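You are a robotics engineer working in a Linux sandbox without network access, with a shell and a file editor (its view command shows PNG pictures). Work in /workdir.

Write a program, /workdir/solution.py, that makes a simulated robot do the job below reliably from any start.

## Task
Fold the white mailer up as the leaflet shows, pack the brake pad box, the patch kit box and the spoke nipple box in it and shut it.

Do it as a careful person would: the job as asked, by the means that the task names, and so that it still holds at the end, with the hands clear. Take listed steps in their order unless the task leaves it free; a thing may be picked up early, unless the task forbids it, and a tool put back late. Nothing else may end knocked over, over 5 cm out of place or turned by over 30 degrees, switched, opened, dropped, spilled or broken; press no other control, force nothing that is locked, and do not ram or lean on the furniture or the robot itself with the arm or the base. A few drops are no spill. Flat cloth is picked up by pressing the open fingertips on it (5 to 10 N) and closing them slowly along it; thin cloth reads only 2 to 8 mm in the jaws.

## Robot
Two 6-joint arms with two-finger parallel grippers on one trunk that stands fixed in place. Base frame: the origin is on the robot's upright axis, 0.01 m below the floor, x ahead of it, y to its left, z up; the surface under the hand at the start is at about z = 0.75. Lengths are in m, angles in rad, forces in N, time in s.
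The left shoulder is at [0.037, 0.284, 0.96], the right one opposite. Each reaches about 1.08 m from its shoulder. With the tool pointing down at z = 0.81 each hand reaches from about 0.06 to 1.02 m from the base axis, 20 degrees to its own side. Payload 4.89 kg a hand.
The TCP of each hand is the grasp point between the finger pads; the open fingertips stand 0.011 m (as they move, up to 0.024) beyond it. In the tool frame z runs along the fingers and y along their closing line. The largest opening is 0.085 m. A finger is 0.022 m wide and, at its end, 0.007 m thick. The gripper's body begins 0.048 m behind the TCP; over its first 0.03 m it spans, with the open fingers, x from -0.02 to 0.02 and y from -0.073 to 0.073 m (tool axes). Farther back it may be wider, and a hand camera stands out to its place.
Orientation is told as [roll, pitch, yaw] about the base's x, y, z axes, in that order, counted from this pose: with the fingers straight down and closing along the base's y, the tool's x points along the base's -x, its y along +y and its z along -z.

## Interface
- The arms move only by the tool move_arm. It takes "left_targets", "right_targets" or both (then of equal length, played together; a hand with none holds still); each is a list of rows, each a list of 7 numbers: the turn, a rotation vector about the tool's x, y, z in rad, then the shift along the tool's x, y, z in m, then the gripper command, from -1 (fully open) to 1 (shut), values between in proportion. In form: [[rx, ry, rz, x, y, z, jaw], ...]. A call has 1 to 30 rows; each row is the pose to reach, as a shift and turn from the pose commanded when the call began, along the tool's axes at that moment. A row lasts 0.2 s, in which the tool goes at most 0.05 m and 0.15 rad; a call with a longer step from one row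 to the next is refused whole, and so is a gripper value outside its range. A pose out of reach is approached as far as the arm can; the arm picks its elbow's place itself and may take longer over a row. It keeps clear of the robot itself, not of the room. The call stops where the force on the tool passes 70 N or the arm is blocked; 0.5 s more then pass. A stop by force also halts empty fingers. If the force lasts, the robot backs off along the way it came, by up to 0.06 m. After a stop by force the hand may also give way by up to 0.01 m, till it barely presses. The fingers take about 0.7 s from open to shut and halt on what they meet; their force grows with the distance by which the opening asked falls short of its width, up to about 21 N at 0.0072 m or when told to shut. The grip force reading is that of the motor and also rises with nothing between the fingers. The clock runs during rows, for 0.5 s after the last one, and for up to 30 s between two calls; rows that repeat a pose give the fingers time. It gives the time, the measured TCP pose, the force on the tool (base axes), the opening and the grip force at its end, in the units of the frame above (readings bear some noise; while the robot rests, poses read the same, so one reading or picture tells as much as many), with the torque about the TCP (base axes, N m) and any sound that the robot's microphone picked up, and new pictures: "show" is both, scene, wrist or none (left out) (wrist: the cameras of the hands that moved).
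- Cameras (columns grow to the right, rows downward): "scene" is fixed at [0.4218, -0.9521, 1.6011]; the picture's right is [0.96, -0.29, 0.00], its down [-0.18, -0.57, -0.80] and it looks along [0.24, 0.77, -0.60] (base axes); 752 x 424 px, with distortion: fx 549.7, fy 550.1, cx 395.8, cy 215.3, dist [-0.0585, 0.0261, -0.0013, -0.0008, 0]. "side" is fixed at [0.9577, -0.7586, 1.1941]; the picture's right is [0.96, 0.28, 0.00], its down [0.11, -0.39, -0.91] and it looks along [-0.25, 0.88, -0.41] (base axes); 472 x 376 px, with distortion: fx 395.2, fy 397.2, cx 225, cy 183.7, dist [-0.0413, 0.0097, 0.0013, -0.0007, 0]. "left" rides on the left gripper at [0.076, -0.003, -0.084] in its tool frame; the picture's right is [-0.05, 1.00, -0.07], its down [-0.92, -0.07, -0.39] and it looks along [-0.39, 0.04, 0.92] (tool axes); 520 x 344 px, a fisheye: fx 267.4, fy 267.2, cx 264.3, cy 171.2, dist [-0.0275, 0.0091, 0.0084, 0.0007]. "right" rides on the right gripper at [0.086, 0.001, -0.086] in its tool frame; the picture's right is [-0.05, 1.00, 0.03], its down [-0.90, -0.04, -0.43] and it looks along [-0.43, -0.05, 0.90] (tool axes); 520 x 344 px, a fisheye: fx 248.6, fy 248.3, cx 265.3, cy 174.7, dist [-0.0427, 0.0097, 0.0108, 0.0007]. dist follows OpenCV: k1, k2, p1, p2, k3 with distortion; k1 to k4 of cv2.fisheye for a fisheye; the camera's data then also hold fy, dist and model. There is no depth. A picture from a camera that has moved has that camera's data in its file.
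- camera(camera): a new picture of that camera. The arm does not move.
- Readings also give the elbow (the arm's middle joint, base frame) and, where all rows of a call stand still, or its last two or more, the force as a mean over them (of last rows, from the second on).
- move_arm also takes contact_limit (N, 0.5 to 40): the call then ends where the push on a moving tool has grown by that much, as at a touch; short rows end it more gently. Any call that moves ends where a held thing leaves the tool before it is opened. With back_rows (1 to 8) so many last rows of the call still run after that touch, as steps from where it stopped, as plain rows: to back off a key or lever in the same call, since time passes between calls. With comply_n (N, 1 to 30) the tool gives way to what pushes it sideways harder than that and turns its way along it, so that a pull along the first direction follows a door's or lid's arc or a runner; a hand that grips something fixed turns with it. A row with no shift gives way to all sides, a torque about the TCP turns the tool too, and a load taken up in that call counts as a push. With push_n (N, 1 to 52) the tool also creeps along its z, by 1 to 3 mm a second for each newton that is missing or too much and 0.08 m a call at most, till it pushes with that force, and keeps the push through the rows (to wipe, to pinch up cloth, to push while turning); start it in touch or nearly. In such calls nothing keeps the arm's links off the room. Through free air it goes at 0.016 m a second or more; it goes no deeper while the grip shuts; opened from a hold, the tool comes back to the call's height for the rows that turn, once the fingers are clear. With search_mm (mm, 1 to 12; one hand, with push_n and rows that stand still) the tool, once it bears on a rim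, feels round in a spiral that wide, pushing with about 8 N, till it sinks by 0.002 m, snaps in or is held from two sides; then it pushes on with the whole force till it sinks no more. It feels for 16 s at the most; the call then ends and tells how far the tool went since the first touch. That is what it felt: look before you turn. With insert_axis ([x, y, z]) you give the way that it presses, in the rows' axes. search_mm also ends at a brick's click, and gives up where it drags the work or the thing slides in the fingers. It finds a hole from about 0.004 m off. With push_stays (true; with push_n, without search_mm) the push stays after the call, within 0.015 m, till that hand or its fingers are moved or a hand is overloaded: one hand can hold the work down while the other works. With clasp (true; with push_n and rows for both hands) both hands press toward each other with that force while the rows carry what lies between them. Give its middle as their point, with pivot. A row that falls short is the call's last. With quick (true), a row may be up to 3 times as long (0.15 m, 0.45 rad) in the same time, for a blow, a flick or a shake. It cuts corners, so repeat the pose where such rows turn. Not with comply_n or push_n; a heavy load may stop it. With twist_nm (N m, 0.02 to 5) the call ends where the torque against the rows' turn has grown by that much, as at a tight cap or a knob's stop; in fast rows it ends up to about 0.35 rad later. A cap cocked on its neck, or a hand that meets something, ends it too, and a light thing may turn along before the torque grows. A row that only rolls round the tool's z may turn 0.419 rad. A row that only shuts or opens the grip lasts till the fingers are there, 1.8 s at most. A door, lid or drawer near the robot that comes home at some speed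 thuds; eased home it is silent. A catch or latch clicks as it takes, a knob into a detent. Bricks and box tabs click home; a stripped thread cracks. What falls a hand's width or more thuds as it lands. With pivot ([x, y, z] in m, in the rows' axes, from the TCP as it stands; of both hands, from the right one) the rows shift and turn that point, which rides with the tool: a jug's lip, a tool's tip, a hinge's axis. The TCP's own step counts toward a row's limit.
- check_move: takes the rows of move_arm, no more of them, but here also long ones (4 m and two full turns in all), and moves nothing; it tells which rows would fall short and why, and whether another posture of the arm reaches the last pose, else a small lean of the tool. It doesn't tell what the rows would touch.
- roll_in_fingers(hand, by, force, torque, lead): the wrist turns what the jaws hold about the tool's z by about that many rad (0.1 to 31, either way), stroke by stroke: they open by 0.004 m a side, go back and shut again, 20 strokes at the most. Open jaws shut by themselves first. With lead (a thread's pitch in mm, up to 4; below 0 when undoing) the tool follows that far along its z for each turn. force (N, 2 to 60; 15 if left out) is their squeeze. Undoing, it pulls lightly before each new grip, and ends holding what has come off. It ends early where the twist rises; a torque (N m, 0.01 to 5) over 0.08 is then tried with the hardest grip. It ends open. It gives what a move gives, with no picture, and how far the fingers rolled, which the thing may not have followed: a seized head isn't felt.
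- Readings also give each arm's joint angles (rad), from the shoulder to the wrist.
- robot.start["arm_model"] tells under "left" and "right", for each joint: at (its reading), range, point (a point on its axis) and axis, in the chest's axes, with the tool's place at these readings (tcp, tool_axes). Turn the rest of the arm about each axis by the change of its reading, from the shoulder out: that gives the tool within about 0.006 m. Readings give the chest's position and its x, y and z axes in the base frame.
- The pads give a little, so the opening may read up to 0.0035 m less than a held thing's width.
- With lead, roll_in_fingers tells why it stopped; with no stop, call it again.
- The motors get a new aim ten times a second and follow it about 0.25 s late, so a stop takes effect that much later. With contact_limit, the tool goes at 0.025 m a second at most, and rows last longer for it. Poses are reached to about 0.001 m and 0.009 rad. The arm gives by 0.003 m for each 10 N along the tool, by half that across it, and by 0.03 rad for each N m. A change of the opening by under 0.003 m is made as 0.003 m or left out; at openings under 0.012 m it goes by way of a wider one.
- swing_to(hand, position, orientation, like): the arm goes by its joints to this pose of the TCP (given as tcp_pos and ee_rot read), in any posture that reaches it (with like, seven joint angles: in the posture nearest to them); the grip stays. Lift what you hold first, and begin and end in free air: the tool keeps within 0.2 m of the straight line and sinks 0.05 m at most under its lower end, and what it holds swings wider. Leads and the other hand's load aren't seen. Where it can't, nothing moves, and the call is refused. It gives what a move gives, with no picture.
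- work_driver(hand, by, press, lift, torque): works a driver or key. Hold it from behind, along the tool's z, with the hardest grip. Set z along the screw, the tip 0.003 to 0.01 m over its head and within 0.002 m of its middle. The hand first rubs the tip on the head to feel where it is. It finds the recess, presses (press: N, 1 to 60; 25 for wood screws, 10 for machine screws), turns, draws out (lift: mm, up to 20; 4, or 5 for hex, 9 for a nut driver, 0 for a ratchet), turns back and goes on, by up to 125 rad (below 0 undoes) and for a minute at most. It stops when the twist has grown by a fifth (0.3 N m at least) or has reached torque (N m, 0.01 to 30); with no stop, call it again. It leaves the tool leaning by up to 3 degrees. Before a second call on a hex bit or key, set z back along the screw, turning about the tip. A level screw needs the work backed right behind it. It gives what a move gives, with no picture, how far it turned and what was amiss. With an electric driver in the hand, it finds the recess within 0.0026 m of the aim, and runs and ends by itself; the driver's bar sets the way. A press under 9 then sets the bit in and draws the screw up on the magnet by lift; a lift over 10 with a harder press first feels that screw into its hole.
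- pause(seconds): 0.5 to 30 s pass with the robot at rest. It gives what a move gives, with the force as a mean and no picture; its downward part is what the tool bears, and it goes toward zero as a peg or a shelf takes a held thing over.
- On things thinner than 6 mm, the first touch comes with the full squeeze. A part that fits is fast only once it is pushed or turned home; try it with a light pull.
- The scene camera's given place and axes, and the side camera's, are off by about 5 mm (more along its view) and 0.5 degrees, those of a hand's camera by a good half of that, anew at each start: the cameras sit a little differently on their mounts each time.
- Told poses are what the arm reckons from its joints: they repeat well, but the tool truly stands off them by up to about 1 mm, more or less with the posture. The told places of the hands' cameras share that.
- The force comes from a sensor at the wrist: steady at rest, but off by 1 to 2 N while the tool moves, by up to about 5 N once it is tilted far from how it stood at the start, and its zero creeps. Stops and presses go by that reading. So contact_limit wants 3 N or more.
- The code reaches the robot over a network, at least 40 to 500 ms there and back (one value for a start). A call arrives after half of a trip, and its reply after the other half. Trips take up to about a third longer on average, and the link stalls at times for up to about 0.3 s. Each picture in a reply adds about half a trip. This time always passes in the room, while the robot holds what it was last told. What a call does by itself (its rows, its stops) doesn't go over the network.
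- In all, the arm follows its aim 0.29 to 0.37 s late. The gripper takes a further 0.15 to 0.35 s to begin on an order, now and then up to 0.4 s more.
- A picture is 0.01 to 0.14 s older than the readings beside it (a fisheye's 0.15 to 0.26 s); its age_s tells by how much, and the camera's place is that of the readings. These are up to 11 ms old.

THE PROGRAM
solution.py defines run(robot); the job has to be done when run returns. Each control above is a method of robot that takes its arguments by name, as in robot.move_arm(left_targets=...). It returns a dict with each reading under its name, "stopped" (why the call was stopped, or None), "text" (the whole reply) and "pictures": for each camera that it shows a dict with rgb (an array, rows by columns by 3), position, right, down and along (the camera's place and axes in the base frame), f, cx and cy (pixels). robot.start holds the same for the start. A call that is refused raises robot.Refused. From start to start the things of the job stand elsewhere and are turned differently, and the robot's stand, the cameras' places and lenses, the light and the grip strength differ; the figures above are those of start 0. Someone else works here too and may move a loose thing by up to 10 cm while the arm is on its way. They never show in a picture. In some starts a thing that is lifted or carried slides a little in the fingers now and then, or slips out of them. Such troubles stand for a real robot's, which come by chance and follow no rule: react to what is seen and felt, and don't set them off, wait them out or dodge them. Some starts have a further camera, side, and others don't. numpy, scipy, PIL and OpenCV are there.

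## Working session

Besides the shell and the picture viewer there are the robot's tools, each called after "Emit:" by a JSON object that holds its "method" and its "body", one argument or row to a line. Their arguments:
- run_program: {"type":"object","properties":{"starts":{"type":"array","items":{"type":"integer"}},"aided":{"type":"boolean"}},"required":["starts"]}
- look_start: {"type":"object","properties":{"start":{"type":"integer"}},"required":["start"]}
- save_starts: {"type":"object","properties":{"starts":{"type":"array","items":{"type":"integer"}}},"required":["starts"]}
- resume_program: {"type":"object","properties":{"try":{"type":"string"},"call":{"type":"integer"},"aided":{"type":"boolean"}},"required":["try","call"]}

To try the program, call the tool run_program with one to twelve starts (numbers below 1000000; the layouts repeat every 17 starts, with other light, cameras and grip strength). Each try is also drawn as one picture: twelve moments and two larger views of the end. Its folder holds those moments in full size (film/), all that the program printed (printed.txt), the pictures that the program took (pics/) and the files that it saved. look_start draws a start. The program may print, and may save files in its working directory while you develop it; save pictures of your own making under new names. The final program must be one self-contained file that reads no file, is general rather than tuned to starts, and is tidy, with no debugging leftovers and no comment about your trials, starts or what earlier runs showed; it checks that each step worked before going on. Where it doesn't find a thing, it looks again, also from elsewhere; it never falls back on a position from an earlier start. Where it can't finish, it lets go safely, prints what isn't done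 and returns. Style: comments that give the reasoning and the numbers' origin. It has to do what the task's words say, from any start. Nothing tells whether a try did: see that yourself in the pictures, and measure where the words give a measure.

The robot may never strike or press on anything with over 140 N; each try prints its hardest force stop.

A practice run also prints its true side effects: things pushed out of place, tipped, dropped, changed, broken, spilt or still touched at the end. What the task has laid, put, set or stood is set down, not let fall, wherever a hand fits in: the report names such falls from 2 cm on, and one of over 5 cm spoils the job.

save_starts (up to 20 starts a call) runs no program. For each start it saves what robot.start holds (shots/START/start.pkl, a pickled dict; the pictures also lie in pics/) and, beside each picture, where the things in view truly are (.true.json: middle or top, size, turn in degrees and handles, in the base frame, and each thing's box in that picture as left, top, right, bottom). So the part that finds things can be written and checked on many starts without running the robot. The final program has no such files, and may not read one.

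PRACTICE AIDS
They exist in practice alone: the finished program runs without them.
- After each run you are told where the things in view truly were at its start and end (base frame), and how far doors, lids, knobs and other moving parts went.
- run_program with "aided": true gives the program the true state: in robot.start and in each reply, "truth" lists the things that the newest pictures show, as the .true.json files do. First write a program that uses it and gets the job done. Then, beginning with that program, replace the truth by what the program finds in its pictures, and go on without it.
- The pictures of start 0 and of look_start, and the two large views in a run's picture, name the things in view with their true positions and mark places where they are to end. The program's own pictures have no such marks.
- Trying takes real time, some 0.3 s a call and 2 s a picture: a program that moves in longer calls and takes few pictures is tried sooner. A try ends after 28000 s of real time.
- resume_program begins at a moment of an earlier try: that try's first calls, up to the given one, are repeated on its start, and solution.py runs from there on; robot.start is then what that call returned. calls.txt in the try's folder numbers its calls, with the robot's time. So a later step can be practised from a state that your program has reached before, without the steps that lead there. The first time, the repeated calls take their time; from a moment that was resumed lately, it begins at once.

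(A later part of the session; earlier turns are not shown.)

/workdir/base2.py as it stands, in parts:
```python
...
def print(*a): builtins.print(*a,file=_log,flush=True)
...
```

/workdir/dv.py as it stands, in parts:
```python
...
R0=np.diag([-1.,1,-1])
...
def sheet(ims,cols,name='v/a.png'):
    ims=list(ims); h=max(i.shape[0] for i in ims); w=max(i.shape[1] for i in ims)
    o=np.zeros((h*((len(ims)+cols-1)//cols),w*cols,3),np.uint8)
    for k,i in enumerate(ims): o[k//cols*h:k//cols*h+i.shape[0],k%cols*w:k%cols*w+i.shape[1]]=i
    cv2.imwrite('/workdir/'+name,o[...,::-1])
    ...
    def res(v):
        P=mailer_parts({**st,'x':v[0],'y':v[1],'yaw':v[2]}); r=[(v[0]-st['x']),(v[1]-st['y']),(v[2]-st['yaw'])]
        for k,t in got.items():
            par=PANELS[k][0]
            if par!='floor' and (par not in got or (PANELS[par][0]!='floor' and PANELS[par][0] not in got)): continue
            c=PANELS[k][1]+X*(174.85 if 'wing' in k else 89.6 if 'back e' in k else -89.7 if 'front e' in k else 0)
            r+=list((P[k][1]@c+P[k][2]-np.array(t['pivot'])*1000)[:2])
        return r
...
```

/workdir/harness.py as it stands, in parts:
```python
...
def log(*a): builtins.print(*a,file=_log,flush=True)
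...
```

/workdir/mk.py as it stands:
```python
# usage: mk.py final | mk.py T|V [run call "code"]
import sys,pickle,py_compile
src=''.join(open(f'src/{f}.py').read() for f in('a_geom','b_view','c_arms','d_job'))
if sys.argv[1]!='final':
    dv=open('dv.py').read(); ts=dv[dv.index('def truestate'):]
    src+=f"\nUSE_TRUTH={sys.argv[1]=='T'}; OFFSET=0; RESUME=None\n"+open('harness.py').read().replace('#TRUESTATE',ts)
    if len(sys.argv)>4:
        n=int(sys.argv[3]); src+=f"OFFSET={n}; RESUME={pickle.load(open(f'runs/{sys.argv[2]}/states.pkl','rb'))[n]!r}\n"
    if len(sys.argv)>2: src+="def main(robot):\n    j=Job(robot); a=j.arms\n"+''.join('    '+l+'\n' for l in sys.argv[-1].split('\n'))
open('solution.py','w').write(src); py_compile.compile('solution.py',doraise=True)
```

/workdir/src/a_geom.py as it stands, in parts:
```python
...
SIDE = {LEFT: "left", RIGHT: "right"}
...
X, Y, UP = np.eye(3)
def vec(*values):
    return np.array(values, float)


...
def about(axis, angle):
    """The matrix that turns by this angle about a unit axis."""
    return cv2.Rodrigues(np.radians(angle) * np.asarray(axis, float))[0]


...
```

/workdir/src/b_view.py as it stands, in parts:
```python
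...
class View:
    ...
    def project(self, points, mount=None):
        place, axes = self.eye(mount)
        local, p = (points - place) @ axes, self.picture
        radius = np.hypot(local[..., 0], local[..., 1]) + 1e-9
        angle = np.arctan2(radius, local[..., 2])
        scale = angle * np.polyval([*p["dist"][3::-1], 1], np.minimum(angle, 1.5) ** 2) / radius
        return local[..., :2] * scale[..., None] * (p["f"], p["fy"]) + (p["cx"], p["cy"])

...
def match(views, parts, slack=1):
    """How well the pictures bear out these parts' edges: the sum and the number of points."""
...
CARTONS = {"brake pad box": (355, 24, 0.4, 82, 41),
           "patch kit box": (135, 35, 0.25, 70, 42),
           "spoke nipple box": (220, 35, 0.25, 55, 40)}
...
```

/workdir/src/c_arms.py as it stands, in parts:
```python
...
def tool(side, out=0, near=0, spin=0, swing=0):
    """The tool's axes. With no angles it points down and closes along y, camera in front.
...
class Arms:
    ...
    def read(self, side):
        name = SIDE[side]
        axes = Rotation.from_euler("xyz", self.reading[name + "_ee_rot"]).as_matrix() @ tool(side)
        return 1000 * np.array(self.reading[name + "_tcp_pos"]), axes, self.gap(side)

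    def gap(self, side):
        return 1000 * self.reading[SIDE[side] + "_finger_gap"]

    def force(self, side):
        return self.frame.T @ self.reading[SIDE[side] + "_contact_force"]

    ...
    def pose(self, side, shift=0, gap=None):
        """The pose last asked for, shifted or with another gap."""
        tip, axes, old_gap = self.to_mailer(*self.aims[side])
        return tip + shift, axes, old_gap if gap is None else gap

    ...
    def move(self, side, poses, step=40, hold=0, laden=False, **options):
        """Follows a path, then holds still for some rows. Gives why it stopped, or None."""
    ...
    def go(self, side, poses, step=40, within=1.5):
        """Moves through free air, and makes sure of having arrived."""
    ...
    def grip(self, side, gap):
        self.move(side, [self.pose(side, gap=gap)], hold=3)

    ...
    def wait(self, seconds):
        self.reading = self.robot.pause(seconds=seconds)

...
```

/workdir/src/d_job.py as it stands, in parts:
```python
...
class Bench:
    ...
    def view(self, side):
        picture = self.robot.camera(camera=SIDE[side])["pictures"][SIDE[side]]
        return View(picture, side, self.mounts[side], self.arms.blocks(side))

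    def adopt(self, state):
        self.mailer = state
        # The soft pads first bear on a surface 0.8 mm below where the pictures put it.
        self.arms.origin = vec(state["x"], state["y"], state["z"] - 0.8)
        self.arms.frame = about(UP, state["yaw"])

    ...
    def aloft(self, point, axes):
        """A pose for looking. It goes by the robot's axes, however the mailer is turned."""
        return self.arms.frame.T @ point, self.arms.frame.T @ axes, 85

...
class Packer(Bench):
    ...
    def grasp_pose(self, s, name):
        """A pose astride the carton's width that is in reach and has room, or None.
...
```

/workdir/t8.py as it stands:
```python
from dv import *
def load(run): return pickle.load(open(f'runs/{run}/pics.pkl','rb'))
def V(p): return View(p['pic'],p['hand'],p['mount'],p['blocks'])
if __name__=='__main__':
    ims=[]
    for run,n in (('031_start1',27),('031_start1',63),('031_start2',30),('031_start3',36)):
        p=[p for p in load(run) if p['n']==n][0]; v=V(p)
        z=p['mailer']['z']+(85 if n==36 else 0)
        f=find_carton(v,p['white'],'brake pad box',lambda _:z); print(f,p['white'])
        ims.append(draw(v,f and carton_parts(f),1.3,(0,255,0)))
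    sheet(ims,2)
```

```bash
cd /workdir; sed 's/  */ /g; s/\[ /[/g' runs/028_start6/log.txt | cut -c1-150 | head -50; tail -22 runs/028_start6/solution.py | cut -c1-220
```

```text
['stopped', 'text', 'time', 'left_tcp_pos', 'left_ee_rot', 'left_contact_force', 'left_torque', 'left_finger_gap', 'left_grip_force', 'left_joint angl
[]
361 10 29 {'stopped': None, 'left hand would fall short': "row 2 (row 2: the arm would meet the robot's body; short by 0.048 m and 0.0 rad; no clear p
left hand would fall short: row 2 (row 2: the arm would meet the robot's body; short by 0.048 m and 0.0 rad; no clear posture reaches the last pose fr
361 0 29 {'stopped': None, 'every row is in reach': '', 'pictures': {}}
every row is in reach
361 -10 29 {'stopped': None, 'every row is in reach': '', 'pictures': {}}
every row is in reach
330 -10 0 {'stopped': None, 'every row is in reach': '', 'pictures': {}}
every row is in reach
400 10 0 {'stopped': None, 'every row is in reach': '', 'pictures': {}}
every row is in reach
361 10 100 {'stopped': None, 'every row is in reach': '', 'pictures': {}}
every row is in reach
1100 0 0 {'stopped': None, 'left hand would fall short': 'row 1, 2 (row 1: joint 3 at its end (1 is at the shoulder); short by 0.151 m and 0.0 rad; no
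left hand would fall short: row 1, 2 (row 1: joint 3 at its end (1 is at the shoulder); short by 0.151 m and 0.0 rad; no clear posture reaches the las
brake pad box 43.0 2 2.3 0.1 []
brake pad box 43.0 -1 -0.2 1.4 []
brake pad box 43.0 -4 -3.9 0.1 crack ['heard: crack', 'stopped in row 4 (left hand): the held thing left the tool; the commanded pose is now the measu
brake pad box 43.0 -7 -6.7 0.1 crack []
patch kit box 42.0 2 2.3 0.0 crack []
patch kit box 42.0 1 1.1 0.0 crack []
patch kit box 42.0 0 0.5 0.9 crack []
patch kit box 42.0 -0.5 -0.2 4.1 crack []
patch kit box 42.0 -1 -0.2 6.3 crack []
patch kit box 42.0 -1.5 -0.5 7.7 crack []
patch kit box 42.0 -2 -0.5 8.6 crack []
patch kit box 42.0 -2.5 -0.8 12.5 crack []
patch kit box 42.0 -3 -1.1 13.3 crack []
patch kit box 42.0 -4 -1.7 13.6 crack []
patch kit box 42.0 -5 -2.9 14.7 crack []
patch kit box 42.0 -6 -3.3 16.5 crack []
np.set_printoptions(precision=1,suppress=True,linewidth=200)
_log=open('log.txt','w')
def log(*a): builtins.print(*a,file=_log,flush=True)
def run(robot):
    a=Arms(robot); T={}; pics=[]
    def upd(r): T.update({t['name']:t for t in r.get('truth') or []})
    upd(robot.start); m=T['white mailer']; a.origin=np.array(m['centre'])*1000-1.5*UP; a.frame=about(UP,m['yaw']+90)
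    log([k for k in robot.start]); log([l for l in robot.start['text'].split('\n') if 'force' in l and len(l)>80])
    s=1; start,A,_=a.aims[s]
    for x,near,sw in((361,10,29),(361,0,29),(361,-10,29),(330,-10,0),(400,10,0),(361,10,100),(1100,0,0)):
        R=tool(s,near=near,swing=-sw); rows=[]
        for z in(850,745):
            tcp=vec(x,431,z)-R[:,2]*15; rows.append([*Rotation.from_matrix(A.T@R).as_rotvec(),*A.T@(tcp-start)/1000,-1])
        r=robot.check_move(left_targets=np.array(rows).tolist()); log(x,near,sw,{k:v for k,v in r.items() if k not in('truth','text')}); log(r['text'])
    for n,s in(('brake pad box',1),('patch kit box',-1)):
        t=T[n]; p=a.frame.T@(np.array(t['centre'])*1000-a.origin); p[2]=5; w=t['size'][1]*1000
        sp=(-s*(t['yaw']-m['yaw']-90)+60)%180-60; R=tool(s,near=10,swing=-sp)
        a.go(s,[(p+90*UP,R,85),(p+25*UP,R,w+26)]); a.go(s,[(p,R,w+26)])
        for d in((5,2,-1,-4,-7) if s==1 else (6,2,5,1,5,0,4,-.5,4,-1,4,-1.5,4,-2,4,-2.5,4,-3,4,-4,4,-5,4,-6)):
            a.grip(s,w+d)
            if d<3: log(n,w,d,round(a.gap(s)-w,1),a.reading[SIDE[s]+'_grip_force'],a.heard,[l for l in a.reading['text'].split('\n') if not l.startswith(('left','right','chest','time'))])
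        a.grip(s,70); a.go(s,[a.pose(s,90*UP)])
```

```bash
cd /workdir && cat > t13.py <<'E'
import glob,re,pickle,sys
for d in sorted(sum((glob.glob(f'runs/{p}*') for p in sys.argv[1:]),[])):
    try: S=pickle.load(open(d+'/states.pkl','rb')); P=pickle.load(open(d+'/pics.pkl','rb'))
    except Exception: continue
    L=open(d+'/log.txt').read().split('\n'); W={k[:5]:t['size'][1]*1000 for p in P for k,t in p['truth'].items() if k.endswith('box')}
    mx={h:max([int(m) for l in L if f' {h}[' in l for m in re.findall(r'g0\.0/(\d+)',l)] or [0]) for h in 'lr'}
    out=''; prev=False
    for l in L:
        if 'SPOT' in l: name=l.split()[2]
        m=re.match(r'\[(\d+)\|.*squeeze:\d+ (.)\[.* g([\d.]+)/(-?\d+)(.*)',l)
        if m:
            aims=pickle.loads(S[int(m[1])])[4]; c=aims[1 if m[2]=='l' else -1][2]; w=W.get(name,0)
            if not prev: out+=f' | {name[0]}{w:.0f}:'
            out+=f' {c-w:.1f}>{float(m[3])-w:.1f}/{m[4]}'+('X' if 'crack' in m[5] else '')
        prev=bool(m)
    if out: print(d[5:],mx,out[:260])
E
python3 t13.py 03
```

```text
030_start0 {'l': 18, 'r': 18}  | b43: 1.4>1.5/0 0.7>1.5/0 -0.0>0.3/0 -0.7>-0.1/1 -1.1>-0.1/2 -1.4>-0.1/2 -1.8>-0.1/2 -2.1>-0.1/4
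031_start2 {'l': 0, 'r': 0}  | b38: 0.6>0.8/0 -0.5>0.4/0 -1.6>-0.1/4 | p43: 0.0>-0.2/0 -1.1>-0.2/2 -1.8>-0.2/3 -2.4>-0.2/3 -2.9>-0.2/4 | s40: 0.8>0.7/0 -0.3>0.5/1 -1.2>0.5/3 -1.8>0.5/4
031_start3 {'l': 0, 'r': 0}  | b39: 0.2>0.2/0 -0.8>-0.2/4 | p41: 0.3>0.2/0 -0.7>-0.3/2 -1.5>-0.3/5 | s38: 0.8>0.8/0 -0.3>0.4/2 -1.0>-0.1/4
032_start0 {'l': 17, 'r': 18}  | b43: 0.4>1.1/0 -0.7>-0.1/0 -1.7>-0.1/4 | p39: 0.2>0.8/0 -0.9>0.4/0 -2.0>-0.4/4 | p39: 0.2>0.4/0 -0.9>-0.4/2 -1.7>-0.4/3 -2.3>-0.4/4 | s41: 0.3>0.3/0 -0.8>0.0/1 -1.6>0.0/3 -2.2>0.0/4
032_start14 {'l': 42, 'r': 42}  | b43: 0.2>0.6/0 -0.9>-0.5/2 -1.6>-0.5/4 | p40: -0.1>-0.4/0 -1.2>-0.8/2 -2.0>-0.8/4 | s37: 0.4>0.2/0 -0.7>-0.3/2 -1.5>-0.3/4
036_start0 {'l': 18, 'r': 18}  | b43: 0.6>1.1/0 -0.4>0.3/1 -1.4>-0.1/2 -2.1>-0.1/3 | p39: 0.3>0.4/0 -0.8>-0.4/2 -1.6>-0.4/2 -2.3>-0.4/4 | s41: 0.3>1.1/0 -0.7>0.0/0 -1.8>0.0/4
036_start10 {'l': 67, 'r': 67}  | b43: 0.2>0.2/0 -0.9>-0.6/2 -1.7>-0.9/3 | p45: 0.9>0.9/0 -0.2>0.6/1 -1.2>-2.1/6
036_start12 {'l': 61, 'r': 61}  | b40: -0.2>-0.5/1 -1.2>-0.5/4 | p41: 0.2>0.7/0 -0.9>-0.1/2 -1.7>-1.5/0X -2.8>-2.1/0 -3.9>-4.3/0 -5.0>-4.6/2 -5.7>-4.9/6 | s39: 0.2>0.2/0 -0.9>-0.1/2 -1.7>-0.6/4
036_start13 {'l': 37, 'r': 37}  | b42: 1.0>0.9/0 -0.1>0.1/1 -1.0>0.1/4 | p45: 0.2>-0.3/0 -0.8>-0.5/2 -1.7>-0.5/4 | s43: 0.8>0.9/0 -0.3>0.2/0 -1.3>-0.1/2 -2.0>-0.1/7 | s43: 0.8>0.9/0 -0.2>-0.1/1 -1.2>-0.1/3
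036_start4 {'l': 48, 'r': 48}  | b43: -0.5>-0.2/2 -1.3>-0.5/4 | p39: 0.0>0.6/0 -1.0>0.2/2 -1.8>-0.1/8 | p39: 0.4>0.6/0 -0.7>0.2/1 -1.6>4.6/2 -2.4>-1.7/3 -2.9>-1.7/5 | s38: 1.0>1.2/0 -0.1>0.3/0 -1.1>0.0/4
036_start6 {'l': 82, 'r': 81}  | b43: -0.0>0.1/0 -1.1>-0.2/1 -1.9>-1.2/0X -3.0>-3.0/0 -4.0>-4.3/0 -5.1>-5.5/0 | b43: -6.7>-6.7/0 -7.7>-7.0/2 -8.5>-8.3/0 -9.5>-9.5/0 -10.6>-10.1/0 -11.6>-11.1/0
036_start7 {'l': 44, 'r': 44}  | b38: 0.9>1.1/0 -0.2>-0.1/1 -1.2>-0.1/3 -1.8>-2.0/0 -2.9>-1.6/6 | p45: 0.7>0.6/0 -0.4>0.1/2 -1.2>-0.1/3 -1.8>-0.1/5 | s43: 0.8>0.9/0 -0.3>0.2/0 -1.3>-0.2/3
```

```bash
cd /workdir && cat > x1.txt <<'E'
T=SPY.T; m=T['white mailer']; j.adopt({**j.mailer,'x':m['centre'][0]*1000,'y':m['centre'][1]*1000,'z':m['centre'][2]*1000-1.5,'yaw':m['yaw']+90})
for s in SIDE: a.go(s,[j.aloft(vec(20,s*290,260),tool(s))],within=40); j.view(s)
for n in CARTONS:
    t=T[n]; j.cartons[n]=dict(x=t['centre'][0]*1000,y=t['centre'][1]*1000,z=j.mailer['z'],yaw=t['yaw'],length=t['size'][0]*1000,width=t['size'][1]*1000,height=16)
def rd(s,w): return f"{a.gap(s)-w:.1f}/{a.reading[SIDE[s]+'_grip_force']:.0f}/{a.force(s)[2]:.0f}"+('X' if 'crack' in str(a.reading.get('heard')) else '')
for n,s in zip(CARTONS,(1,-1,-1)):
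    p=j.grasp_pose(s,n); w=j.cartons[n]['width']; a.go(s,[(p[0]+90*UP,*p[1:])]); j.view(s); a.go(s,[(p[0]+28*UP,*p[1:])]); a.wait(2)
    t=T[n]; j.cartons[n].update(x=t['centre'][0]*1000,y=t['centre'][1]*1000,yaw=t['yaw']); p=j.grasp_pose(s,n); a.go(s,[(p[0]+28*UP,*p[1:])]); a.go(s,[p],step=5); a.heard=''; out=[]
    for d in(1.7,)*8+(2.5,)*3+(3.5,)*2+(5,7):
        a.move(s,[a.pose(s,gap=w+2.8)]*3+[a.pose(s,gap=w-d)],hold=2); o=rd(s,w)
        a.move(s,[a.pose(s)],hold=4); out.append(f'{d}:{o}>{rd(s,w)}')
        if a.heard: break
    log('PROBE',n[:5],' '.join(out)); a.grip(s,w+12); a.go(s,[a.pose(s,90*UP)])
a.grip(s,0); log('PROBE max',a.reading['right_grip_force'])
E
python3 mk.py T "$(cat x1.txt)"
```

```text
(no output)
```

Emit:
{"method": "run_program", "body": {
  "starts": [6,12],
  "aided": true
}}

```text
start 6: the program ran to its end; ended at 99 s after 47 calls; force stops 0; side effects: pad box broken; patch box broken; nipple box broken; picture: runs/037_start6/film.png
truly, at the start (base frame, m): white mailer middle [0.734, 0.07, 0.74], turned -107.0 degrees; brake pad box middle [0.689, 0.392, 0.747], turned -142.0 degrees; white mailer inside top [0.738, 0.069, 0.742], turned -107.0 degrees; patch kit box middle [0.754, -0.305, 0.747], turned -79.0 degrees; spoke nipple box middle [0.828, -0.284, 0.747], turned -69.0 degrees; white mailer front wall middle [0.649, 0.096, 0.74], turned to 0.0 degrees (shut 90.0, open 0.0); white mailer left front ear middle [0.684, 0.206, 0.74], turned to -0.0 degrees (shut 90.0, open 0.0); white mailer right front ear middle [0.617, -0.014, 0.74], turned to -0.0 degrees (shut 90.0, open 0.0); white mailer left outer wall middle [0.771, 0.191, 0.74], turned to -0.0 degrees (shut 90.0, open 0.0); white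 mailer left wall top middle [0.781, 0.225, 0.74], turned to 0.0 degrees (shut 90.0, open 0.0); white mailer right inner wall middle [0.677, -0.118, 0.74], turned to 0.0 degrees (shut 90.0, open 0.0); white mailer left inner wall middle [0.791, 0.259, 0.74], turned to 0.0 degrees (shut 90.0, open 0.0); white mailer right wall top middle [0.687, -0.085, 0.74], turned to 0.0 degrees (shut 90.0, open 0.0); white mailer right outer wall middle [0.698, -0.05, 0.74], turned to -0.0 degrees (shut 90.0, open 0.0); white mailer left back ear middle [0.852, 0.155, 0.74], turned to 0.0 degrees (shut 90.0, open 0.0); white mailer back wall middle [0.82, 0.045, 0.74], turned to -0.0 degrees (shut 90.0, open 0.0)
truly, at the end (base frame, m): white mailer middle [0.734, 0.07, 0.74], turned -107.0 degrees; brake pad box middle [0.688, 0.393, 0.747], turned -142.0 degrees; white mailer inside top [0.738, 0.069, 0.742], turned -107.0 degrees; patch kit box middle [0.722, -0.24, 0.747], turned -79.0 degrees; spoke nipple box middle [0.827, -0.284, 0.747], turned -69.0 degrees; white mailer left inner wall middle [0.791, 0.259, 0.74], turned to 0.0 degrees (shut 90.0, open 0.0); white mailer left front ear middle [0.684, 0.206, 0.74], turned to -0.0 degrees (shut 90.0, open 0.0); white mailer left wall top middle [0.781, 0.225, 0.74], turned to 0.0 degrees (shut 90.0, open 0.0); white mailer right lid wing middle [0.873, -0.082, 0.74], turned to 0.0 degrees (shut 90.0, open 0.0); white mailer left outer wall middle [0.771, 0.191, 0.74], turned to -0.0 degrees (shut 90.0, open 0.0); white mailer right back ear middle [0.785, -0.065, 0.74], turned to 0.0 degrees (shut 90.0, open 0.0); white mailer right inner wall middle [0.677, -0.118, 0.74], turned to 0.0 degrees (shut 90.0, open 0.0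); white mailer right wall top middle [0.687, -0.085, 0.74], turned to 0.0 degrees (shut 90.0, open 0.0); white mailer right outer wall middle [0.698, -0.05, 0.74], turned to -0.0 degrees (shut 90.0, open 0.0); orange t-shirt middle [0.956, -0.531, 0.769], its own corners (two of the hem, then the upper outer ends) [[0.879, -0.509, 0.74], [0.944, -0.56, 0.743], [0.942, -0.617, 0.74], [0.903, -0.441, 0.74]], the middle of its top edge [1.054, -0.558, 0.748], 18% lying open; white mailer left back ear middle [0.852, 0.155, 0.74], turned to 0.0 degrees (shut 90.0, open 0.0)
truly, parts that move: white mailer front wall turns from 90 (shut) to 0 (open) degrees: 0 at the start, 0 to 0 on the way, 0 at the end; white mailer left front ear turns from 90 (shut) to 0 (open) degrees: -0 at the start, -0 to -0 on the way, -0 at the end; white mailer right front ear turns from 90 (shut) to 0 (open) degrees: -0 at the start, -0 to -0 on the way, -0 at the end; white mailer left outer wall turns from 90 (shut) to 0 (open) degrees: -0 at the start, -0 to -0 on the way, -0 at the end; white mailer left wall top turns from 90 (shut) to 0 (open) degrees: 0 at the start, 0 to 0 on the way, 0 at the end; white mailer right inner wall turns from 90 (shut) to 0 (open) degrees: 0 at the start, 0 to 0 on the way, 0 at the end; white mailer left inner wall turns from 90 (shut) to 0 (open) degrees: 0 at the start, 0 to 0 on the way, 0 at the end; white mailer right wall top turns from 90 (shut) to 0 (open) degrees: 0 at the start, 0 to 0 on the way, 0 at the end

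start 12: the program ran to its end; ended at 186 s after 97 calls; force stops 0; side effects: patch box broken; picture: runs/037_start12/film.png
truly, at the start (base frame, m): white mailer middle [0.605, -0.047, 0.75], turned -55.0 degrees; brake pad box middle [0.591, 0.289, 0.756], turned -69.0 degrees; white mailer inside top [0.608, -0.045, 0.752], turned -55.0 degrees; patch kit box middle [0.621, -0.3, 0.757], turned -94.0 degrees; spoke nipple box middle [0.767, -0.333, 0.757], turned -90.0 degrees; white mailer left inner wall middle [0.492, 0.115, 0.75], turned to 0.0 degrees (shut 90.0, open 0.0); white mailer left wall top middle [0.512, 0.086, 0.75], turned to 0.0 degrees (shut 90.0, open 0.0); white mailer left back ear middle [0.611, 0.097, 0.75], turned to 0.0 degrees (shut 90.0, open 0.0); white mailer left outer wall middle [0.533, 0.056, 0.75], turned to -0.0 degrees (shut 90.0, open 0.0); white mailer left lid wing middle [0.689, 0.141, 0.75], turned to 0.0 degrees (shut 90.0, open 0.0); white mailer right inner wall middle [0.717, -0.209, 0.75], turned to 0.0 degrees (shut 90.0, open 0.0); white mailer right front ear middle [0.598, -0.192, 0.75], turned to -0.0 degrees (shut 90.0, open 0.0); white mailer left front ear middle [0.467, -0.003, 0.75], turned to -0.0 degrees (shut 90.0, open 0.0); white mailer right wall top middle [0.697, -0.18, 0.75], turned to 0.0 degrees (shut 90.0, open 0.0); white mailer right outer wall middle [0.676, -0.151, 0.75], turned to -0.0 degrees (shut 90.0, open 0.0); white mailer back wall middle [0.678, 0.004, 0.75], turned to -0.0 degrees (shut 90.0, open 0.0)
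truly, at the end (base frame, m): white mailer middle [0.605, -0.047, 0.75], turned -55.0 degrees; brake pad box middle [0.591, 0.289, 0.756], turned -69.0 degrees; white mailer inside top [0.608, -0.045, 0.752], turned -55.0 degrees; patch kit box middle [0.621, -0.299, 0.757], turned -93.0 degrees; spoke nipple box middle [0.767, -0.333, 0.757], turned -90.0 degrees; white mailer right inner wall middle [0.717, -0.209, 0.75], turned to 0.0 degrees (shut 90.0, open 0.0); white mailer right wall top middle [0.697, -0.18, 0.75], turned to 0.0 degrees (shut 90.0, open 0.0); white mailer left lid wing middle [0.689, 0.141, 0.75], turned to 0.0 degrees (shut 90.0, open 0.0); white mailer left back ear middle [0.611, 0.097, 0.75], turned to 0.0 degrees (shut 90.0, open 0.0); white mailer left inner wall middle [0.492, 0.115, 0.75], turned to 0.0 degrees (shut 90.0, open 0.0); white mailer right outer wall middle [0.676, -0.151, 0.75], turned to -0.0 degrees (shut 90.0, open 0.0); white mailer left wall top middle [0.512, 0.086, 0.75], turned to 0.0 degrees (shut 90.0, open 0.0); white mailer right front ear middle [0.598, -0.192, 0.75], turned to -0.0 degrees (shut 90.0, open 0.0); white mailer left outer wall middle [0.533, 0.056, 0.75], turned to -0.0 degrees (shut 90.0, open 0.0); white mailer right back ear middle [0.742, -0.092, 0.75], turned to 0.0 degrees (shut 90.0, open 0.0); orange t-shirt middle [0.888, -0.579, 0.779], its own corners (two of the hem, then the upper outer ends) [[0.809, -0.562, 0.751], [0.878, -0.608, 0.754], [0.88, -0.665, 0.75], [0.828, -0.493, 0.75]], the middle of its top edge [0.987, -0.599, 0.758], 18% lying open
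truly, parts that move: white mailer left inner wall turns from 90 (shut) to 0 (open) degrees: 0 at the start, 0 to 0 on the way, 0 at the end; white mailer left wall top turns from 90 (shut) to 0 (open) degrees: 0 at the start, 0 to 0 on the way, 0 at the end; white mailer left back ear turns from 90 (shut) to 0 (open) degrees: 0 at the start, 0 to 0 on the way, 0 at the end; white mailer left outer wall turns from 90 (shut) to 0 (open) degrees: -0 at the start, -0 to -0 on the way, -0 at the end; white mailer left lid wing turns from 90 (shut) to 0 (open) degrees: 0 at the start, 0 to 0 on the way, 0 at the end; white mailer right inner wall turns from 90 (shut) to 0 (open) degrees: 0 at the start, 0 to 0 on the way, 0 at the end; white mailer right front ear turns from 90 (shut) to 0 (open) degrees: -0 at the start, -0 to -0 on the way, -0 at the end; white mailer left front ear turns from 90 (shut) to 0 (open) degrees: -0 at the start, -0 to -0 on the way, -0 at the end
```

```bash
cd /workdir && grep -h PROBE runs/037_*/log.txt
```

```text
PROBE brake 1.7:-0.5/4/0>-0.5/4/-0 1.7:-0.5/6/0>-0.5/6/-0 1.7:-0.8/6/-0>-0.8/6/0 1.7:-0.5/2/-0>-0.5/2/-0 1.7:-0.5/5/-0>-0.5/4/-0 1.7:-0.8/6/0>-0.8/6/-0 1.7:-0.5/3/-0>-0.5/2/-0 1.7:-0.8/6/-0>-0.8/5/-0 2.5:7.3/0/0>-1.9/0/-0 2.5:-1.9/0/0>-1.9/0/0 2.5:-1.9/0/0>-1.9/0/0 3.5:-2.8/2/-0>-2.8/2/-0 3.5:-2.8/4/-1>-2.8/5/-1 5:-3.3/11/-0>-3.3/11/-0 7:-3.6/26/-0>-3.6/26/-0
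PROBE patch 1.7:-1.0/0/0X>-1.0/0/0
PROBE spoke 1.7:7.5/1/1>-1.8/0/1 1.7:-1.8/0/0>-1.8/0/0 1.7:-1.8/0/0>-1.8/0/0 1.7:-1.8/0/-1>-1.8/0/-1 1.7:-1.8/0/-0>-1.8/0/-0 1.7:-1.8/0/0>-1.8/0/0 1.7:-1.8/0/0>-1.8/0/0 1.7:-1.8/0/1>-1.8/0/1 2.5:-2.6/0/1>-2.6/0/1 2.5:-2.6/0/1>-2.6/0/0 2.5:-2.6/0/0>-2.6/0/0 3.5:-2.6/4/1>-2.6/4/1 3.5:-2.6/1/0>-2.6/2/0 5:-2.9/9/1>-2.9/9/1 7:-3.4/25/1>-3.4/25/1
PROBE max 48.2
PROBE brake 1.7:-0.5/6/-1>-0.5/6/-1 1.7:-0.2/1/-0X>-0.5/0/-0
PROBE patch 1.7:-0.5/9/0>-0.5/10/0 1.7:-0.5/10/0>-0.5/9/0 1.7:-1.1/0/1X>-1.1/0/1
PROBE spoke 1.7:-1.3/0/0X>-1.3/0/0
PROBE max 73.0
```

```bash
cd /workdir && grep -E "SPOT|squeeze" runs/036_start10/log.txt | sed 's/  */ /g; s/\[ /[/g' | cut -c1-120 | sed -n 10,24p;  grep -E "SPOT" runs/036_start4/log.txt runs/036_start7/log.txt -h| sed 's/  */ /g; s/\[ /[/g' | cut -c1-120 | grep -v NONE; cat > t14.py <<'E'
from t8 import *
ims=[]
for a in sys.argv[1:]:
    run,n,name=a.split(':'); p=[p for p in load(run) if p['n']>=int(n)][0]; v=V(p)
    t=[t for k,t in p['truth'].items() if k.startswith(name)][0]; u,w=v.project(np.array(t['centre'])*1000).astype(int)
    im=np.pad(v.rgb,((100,100),(100,100),(0,0)))[w+30:w+170,u+20:u+180]
    ims.append(cv2.resize(im,None,fx=2.5,fy=2.5,interpolation=cv2.INTER_CUBIC))
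sheet(ims,3)
E
python3 t14.py 036_start6:233:brake 036_start6:247:brake 036_start6:265:brake 036_start12:247:patch 036_start10:244:patch 036_start10:250:patch
```

```text
[223|508] squeeze:1100 l[-153.7 366.2 3.6] F[-0.3 -0.2 0.1] g42.1/3 
 SPOT 230 brake [2. 53.9 0.5 88.5 41.6] ERR[1.5 -0.2 -0.4 2.5 -1.4]
 SPOT 235 patch [-97.5 -321.3 89.6 75.1 45.1] ERR[0.4 -0.2 0.7 -0.9 0.1]
 SPOT 238 patch [-97.5 -321.1 89.5 75.2 44.9] ERR[0.4 -0.1 0.7 -0.8 -0.1]
[241|540] squeeze:1100 r[-98. -321.1 4.3] F[0.3 -0.8 -0.3] g45.9/0 
[242|542] squeeze:1100 r[-98. -321.1 4.2] F[0.4 -0.7 -0.5] g45.6/1 
[243|545] squeeze:1100 r[-98. -321.1 4.2] F[0.7 -0.8 0.4] g42.9/6 
 SPOT 250 patch NONE true [2. -53.7 -0.1]
 SPOT 254 patch NONE true [2. -53.7 -0.1]
 SPOT 258 patch NONE true [2. -53.7 -0.1]
 SPOT 262 patch NONE true [2. -53.7 -0.1]
 SPOT 266 patch NONE true [2. -53.7 -0.1]
 SPOT 270 patch NONE true [2. -53.7 -0.1]
 SPOT 274 patch NONE true [2. -53.7 -0.1]
 SPOT 278 patch NONE true [2. -53.7 -0.1]
 SPOT 79 brake [-115.8 416.6 28.7 84.4 40.6] ERR[-0. -0.9 -0.4 -0.6 -2.4]
 SPOT 83 patch [73. -244.9 -86.4 64.8 38.1] ERR[-0.2 -0.7 -0.5 -0.2 -0.9]
 SPOT 83 spoke [200.1 -185.9 -66.6 52.2 37.9] ERR[-0.3 -0.7 0.3 -0.8 -0.1]
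 SPOT 212 brake [-80.3 353.1 13.4 84.2 41.4] ERR[-0.1 -0.5 0. -0.8 -1.6]
 SPOT 215 brake [-80.1 353.8 13.3 84.7 41.5] ERR[0.1 0.2 -0.1 -0.3 -1.5]
 SPOT 226 brake [2.7 48.5 -0.1 86.8 41.9] ERR[1.7 0.3 -0.3 1.8 -1.1]
 SPOT 231 patch [-74.3 -334.9 67.8 64.4 38.6] ERR[-0.3 0.5 -0.3 -0.6 -0.4]
 SPOT 234 patch [-74.7 -335.5 67.9 63.8 38. ] ERR[-0.7 -0.1 -0.2 -1.2 -1. ]
 SPOT 244 patch [-43. -261.8 38.3 63.7 38.2] ERR[-0.4 -0. -0.8 -1.3 -0.8]
 SPOT 248 patch [-42.8 -261.9 38.5 64.1 38.2] ERR[-0.2 -0.2 -0.7 -0.9 -0.8]
 SPOT 251 patch [-42.9 -261.1 38.7 64.6 38.4] ERR[-0.3 0.7 -0.5 -0.4 -0.6]
 SPOT 265 patch [8. -47.8 0.5 75.9 35.9] ERR[5.5 -1.2 0.4 10.9 -3.1] VISIONOFF
 SPOT 270 spoke [58.3 -310.9 -82.5 52.5 37.9] ERR[-0.1 0.9 0.4 -0.5 -0.1]
 SPOT 273 spoke [58.3 -310.6 -82.5 52.4 38. ] ERR[-0.2 1.1 0.4 -0.6 -0. ]
 SPOT 285 spoke [2.2 -0.8 -0.1 51.7 37.8] ERR[-0.5 -0.9 -0.1 -1.3 -0.2]
 SPOT 123 brake [144.8 254.4 62.5 75.9 37.6] ERR[0.2 -1.9 -0.3 -0.1 -0.4]
 SPOT 127 spoke [-119.4 -282.5 16.9 58.8 41.6] ERR[-0.6 -1. -0.9 -0.2 -1.4]
 SPOT 131 patch [-200.6 -234.8 63.9 75.2 44. ] ERR[-2.8 -2.3 0.1 0.2 -1. ]
 SPOT 259 brake [-115. 290.3 -85. 75.6 37.6] ERR[0.4 -0.4 -0.7 -0.4 -0.4]
 SPOT 262 brake [-115.3 290.1 -85. 75.5 37.9] ERR[0.2 -0.5 -0.7 -0.5 -0.1]
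 SPOT 276 brake [5. 48.6 -0.5 82.7 35.4] ERR[3.5 -0.2 0.1 6.7 -2.6] VISIONOFF
 SPOT 281 patch [-141.4 -306. -83.7 74.8 44.5] ERR[-1.9 0.1 -0.1 -0.2 -0.5]
 SPOT 284 patch [-141.3 -305.9 -83.6 75.1 44.7] ERR[-1.8 0.2 -0. 0.1 -0.3]
 SPOT 297 patch [6. -53.1 -0.3 79.7 43.8] ERR[1.3 -0.9 -0.5 4.7 -1.2]
 SPOT 302 spoke [-49.5 -302.4 49.7 58.5 42.7] ERR[-1.2 0.1 -0.5 -0.5 -0.3]
 SPOT 305 spoke [-49.1 -301.8 49.8 59. 42.8] ERR[-0.9 0.6 -0.4 0. -0.2]
 SPOT 317 spoke [0.5 -1. -0.4 58.5 42.8] ERR[-1.6 -0.5 -0.5 -0.5 -0.2]
```

View /workdir/v/a.png

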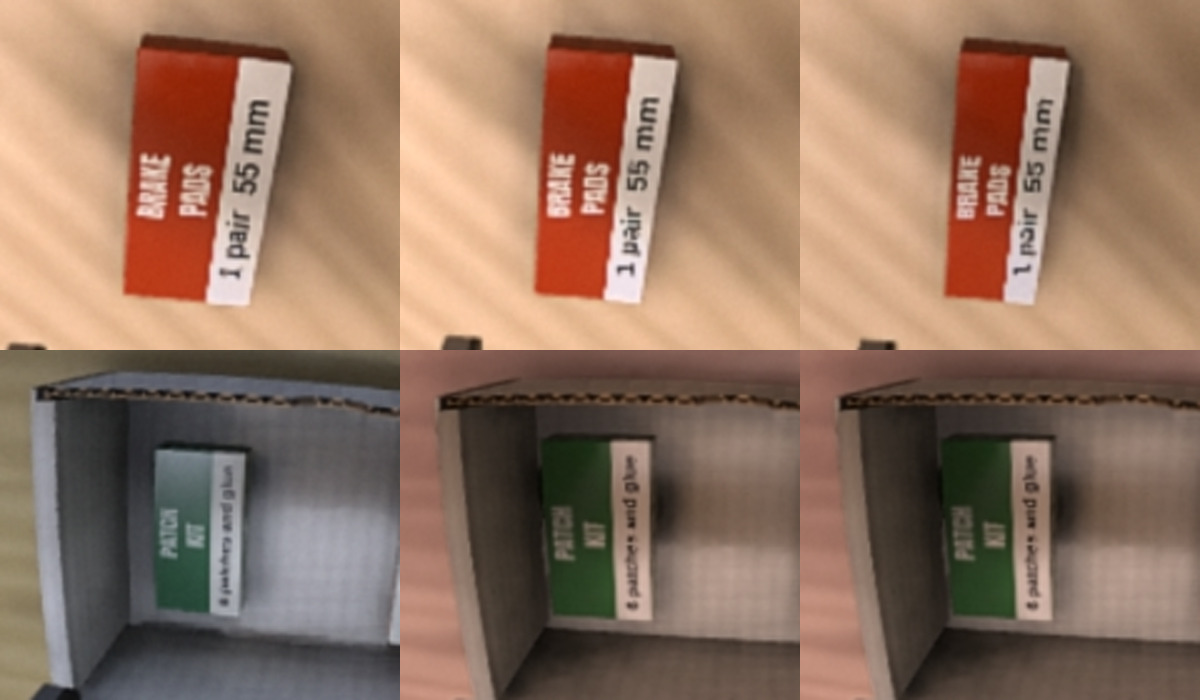

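```bash
cd /workdir && W=110 ./lg 037_start12 22 32; sed -n 22,32p runs/037_start12/calls.txt | tr '\n' ' '; echo; grep -B2 -A1 crack runs/037_start6/log.txt | sed 's/  */ /g; s/\[ /[/g' | cut -c1-120; python3 - <<'E'
import pickle
for s in (6,12):
    t=pickle.load(open(f'/workdir/shots/{s}/start.pkl','rb'))
    print([k for k in t]); print(t['text'][:200] if 'text' in t else '')
E
```

```text
[22] main:1483 l[181.6 283.4 4.1] F[-0.3 0.3 -0.4] g39.5/4 
[23] main:1482 l[181.6 283.4 4.2] F[-0.6 0. 0. ] g39.2/6 
[24] main:1483 l[181.6 283.4 4.2] F[0. 0. -0.3] g39.2/6 
[25] main:1482 l[181.6 283.4 4.2] F[-0.3 0.2 -0.2] g39.5/3 
[26] main:1483 l[181.6 283.4 4.2] F[-0.1 -0. -0.3] g39.5/2 
[27] main:1482 l[181.6 283.4 4.2] F[-0.2 0.2 -0.3] g39.2/6 
[28] main:1483 l[181.6 283.4 4.2] F[-0.3 0.1 -0.3] g39.2/5 
[29] main:1482 l[181.7 283.7 5.6] F[-0.2 0.2 0. ] g47.3/0 
[30] main:1483 l[181.6 283.5 4.2] F[-0.2 0.1 -0.3] g38.1/0 
[31] main:1482 l[181.6 283.5 4.2] F[-0.2 -0.1 0. ] g38.1/0 
[32] main:1483 l[181.6 283.5 4.2] F[-0.4 -0.1 0.1] g38.1/0 
22 35.6 s move_arm 23 37.8 s move_arm 24 39.6 s move_arm 25 42.3 s move_arm 26 44.1 s move_arm 27 46.5 s move_arm 28 48.3 s move_arm 29 51.4 s move_arm 30 53.3 s move_arm 31 56.1 s move_arm 32 57.9 s move_arm 
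[13|23] main:1482 l[-137.9 295.6 4.6] F[-0.4 -0. -1. ] g42.5/6 
[14|25] main:1483 l[-137.9 295.6 4.6] F[-0.5 0.2 -1. ] g42.5/6 
[15|29] main:1482 l[-137.8 295.7 4.7] F[-0.4 0.2 -0.3] g42.8/1 crack 
[16|31] main:1483 l[-137.8 295.7 4.6] F[-0.5 0.3 -0.2] g42.5/0 
--
[29|58] main:1482 r[79. -299.7 5.1] F[0.8 -0.1 0.2] g41.5/10 
[30|61] main:1483 r[79. -299.7 5.1] F[0.6 -0. 0.1] g41.5/9 
[31|64] main:1482 r[79.2 -299.6 4.8] F[0.6 0.7 0.8] g40.9/0 crack 
[32|66] main:1483 r[79.2 -299.6 4.9] F[0.6 0.7 0.8] g40.9/0 
--
[41|85] main:1480 r[193.7 -310.8 32. ] F[1. 0.2 0.2] g53.9/0 
[42|87] main:1480 r[193.5 -311.6 4.9] F[0.2 0.1 1. ] g53.6/0 
[43|90] main:1482 r[193.3 -312.2 5.1] F[0.5 0.1 0.5] g38.7/0 crack 
[44|92] main:1483 r[193.3 -312. 5.1] F[0.5 0.3 0.4] g38.7/0 
['stopped', 'text', 'time', 'left_tcp_pos', 'left_ee_rot', 'left_contact_force', 'left_torque', 'left_finger_gap', 'left_grip_force', 'left_joint angles', 'left_elbow', 'right_tcp_pos', 'right_ee_rot', 'right_contact_force', 'right_torque', 'right_finger_gap', 'right_grip_force', 'right_joint angles', 'right_elbow', 'chest position', 'chest axes', 'pictures', 'arm_model']
time: 0.0
left_tcp_pos: [0.567, 0.1777, 0.9917]
left_ee_rot: [-0.002, 0.0, 0.0]
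left_contact_force: [-0.2, -0.2, 0.0]
left_torque: [0.03, -0.03, 0.01]
left_finger_gap: 0.0853
left_grip_force: 0.0
left
['stopped', 'text', 'time', 'left_tcp_pos', 'left_ee_rot', 'left_contact_force', 'left_torque', 'left_finger_gap', 'left_grip_force', 'left_joint angles', 'left_elbow', 'right_tcp_pos', 'right_ee_rot', 'right_contact_force', 'right_torque', 'right_finger_gap', 'right_grip_force', 'right_joint angles', 'right_elbow', 'chest position', 'chest axes', 'pictures', 'arm_model']
time: 0.0
left_tcp_pos: [0.5366, 0.1629, 1.0653]
left_ee_rot: [0.0, 0.0, 0.0]
left_contact_force: [-0.1, -0.1, 0.2]
left_torque: [0.01, -0.01, 0.0]
left_finger_gap: 0.0851
left_grip_force: 0.1
left_jo
```

```bash
cd /workdir && head -5 x1.txt > x0.txt && cat x0.txt > x2.txt && cat >> x2.txt <<'E'
import os
alive=list('ABCDE'); res={v:'' for v in alive}
for n,s in zip(CARTONS,(1,-1,-1)):
    p=j.grasp_pose(s,n); w=j.cartons[n]['width']; a.go(s,[(p[0]+90*UP,*p[1:])]); j.view(s); a.go(s,[(p[0]+28*UP,*p[1:])]); a.wait(3)
    t=T[n]; j.cartons[n].update(x=t['centre'][0]*1000,y=t['centre'][1]*1000,yaw=t['yaw']); p=j.grasp_pose(s,n); a.go(s,[(p[0]+28*UP,*p[1:])]); a.go(s,[p],step=5)
    R8=p[1]; R0=R8@about(Y,8); R0=R0 if R0[2,2]<R8[2,2] else R8@about(Y,-8); ev=0
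    for rep in range(5):
        for v in list(alive):
            if ev>2: break
            P=p[0]+(5.5*UP if v=='D' else -1*UP if v=='A' else 0); R=R0 if v=='B' else R8; g=w-(1.0 if v=='E' else 1.7)
            a.move(s,[a.pose(s,gap=g+4.5)]*3+[(P,R,g+4.5)],step=2,hold=1); a.heard=''; t0=a.reading['time']
            if v=='A': a.move(s,[(P+.5*k*UP,R,g) for k in range(1,8)])
            else: a.move(s,[(P,R,g)],hold=0 if v=='C' else 2)
            o=rd(s,w)+f"/{a.reading['time']-t0:.1f}s"; extra=[l for l in a.reading['text'].split('\n') if not l.startswith(('left','right','chest','time'))]
            if extra: log('PROBE',v,extra)
            a.wait(.5); f=a.reading[SIDE[s]+'_grip_force']
            bad=a.heard or (f<1 and a.gap(s)<w-1) or a.gap(s)<w-1.5
            res[v]+=(f' [{o}>{rd(s,w)}]' if bad else f' {f:.0f}')
            if v=='A': a.move(s,[(P+1.5*UP,R,g)],step=1)
            if bad:
                ev+=1; alive.remove(v)
                while w>20:
                    w-=.7; a.move(s,[a.pose(s,gap=w+3.5)]); a.move(s,[a.pose(s,gap=w-.5)])
                    if a.reading[SIDE[s]+'_grip_force']>.8: w=a.gap(s)+.3; break
    a.grip(s,w+12); a.go(s,[a.pose(s,90*UP)])
    for v in res: res[v]+=' |'
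    alive=list('ABCDE')
for v in res: log('PROBE',v,res[v])
E
python3 mk.py T "$(cat x2.txt)"
```

```text
(no output)
```

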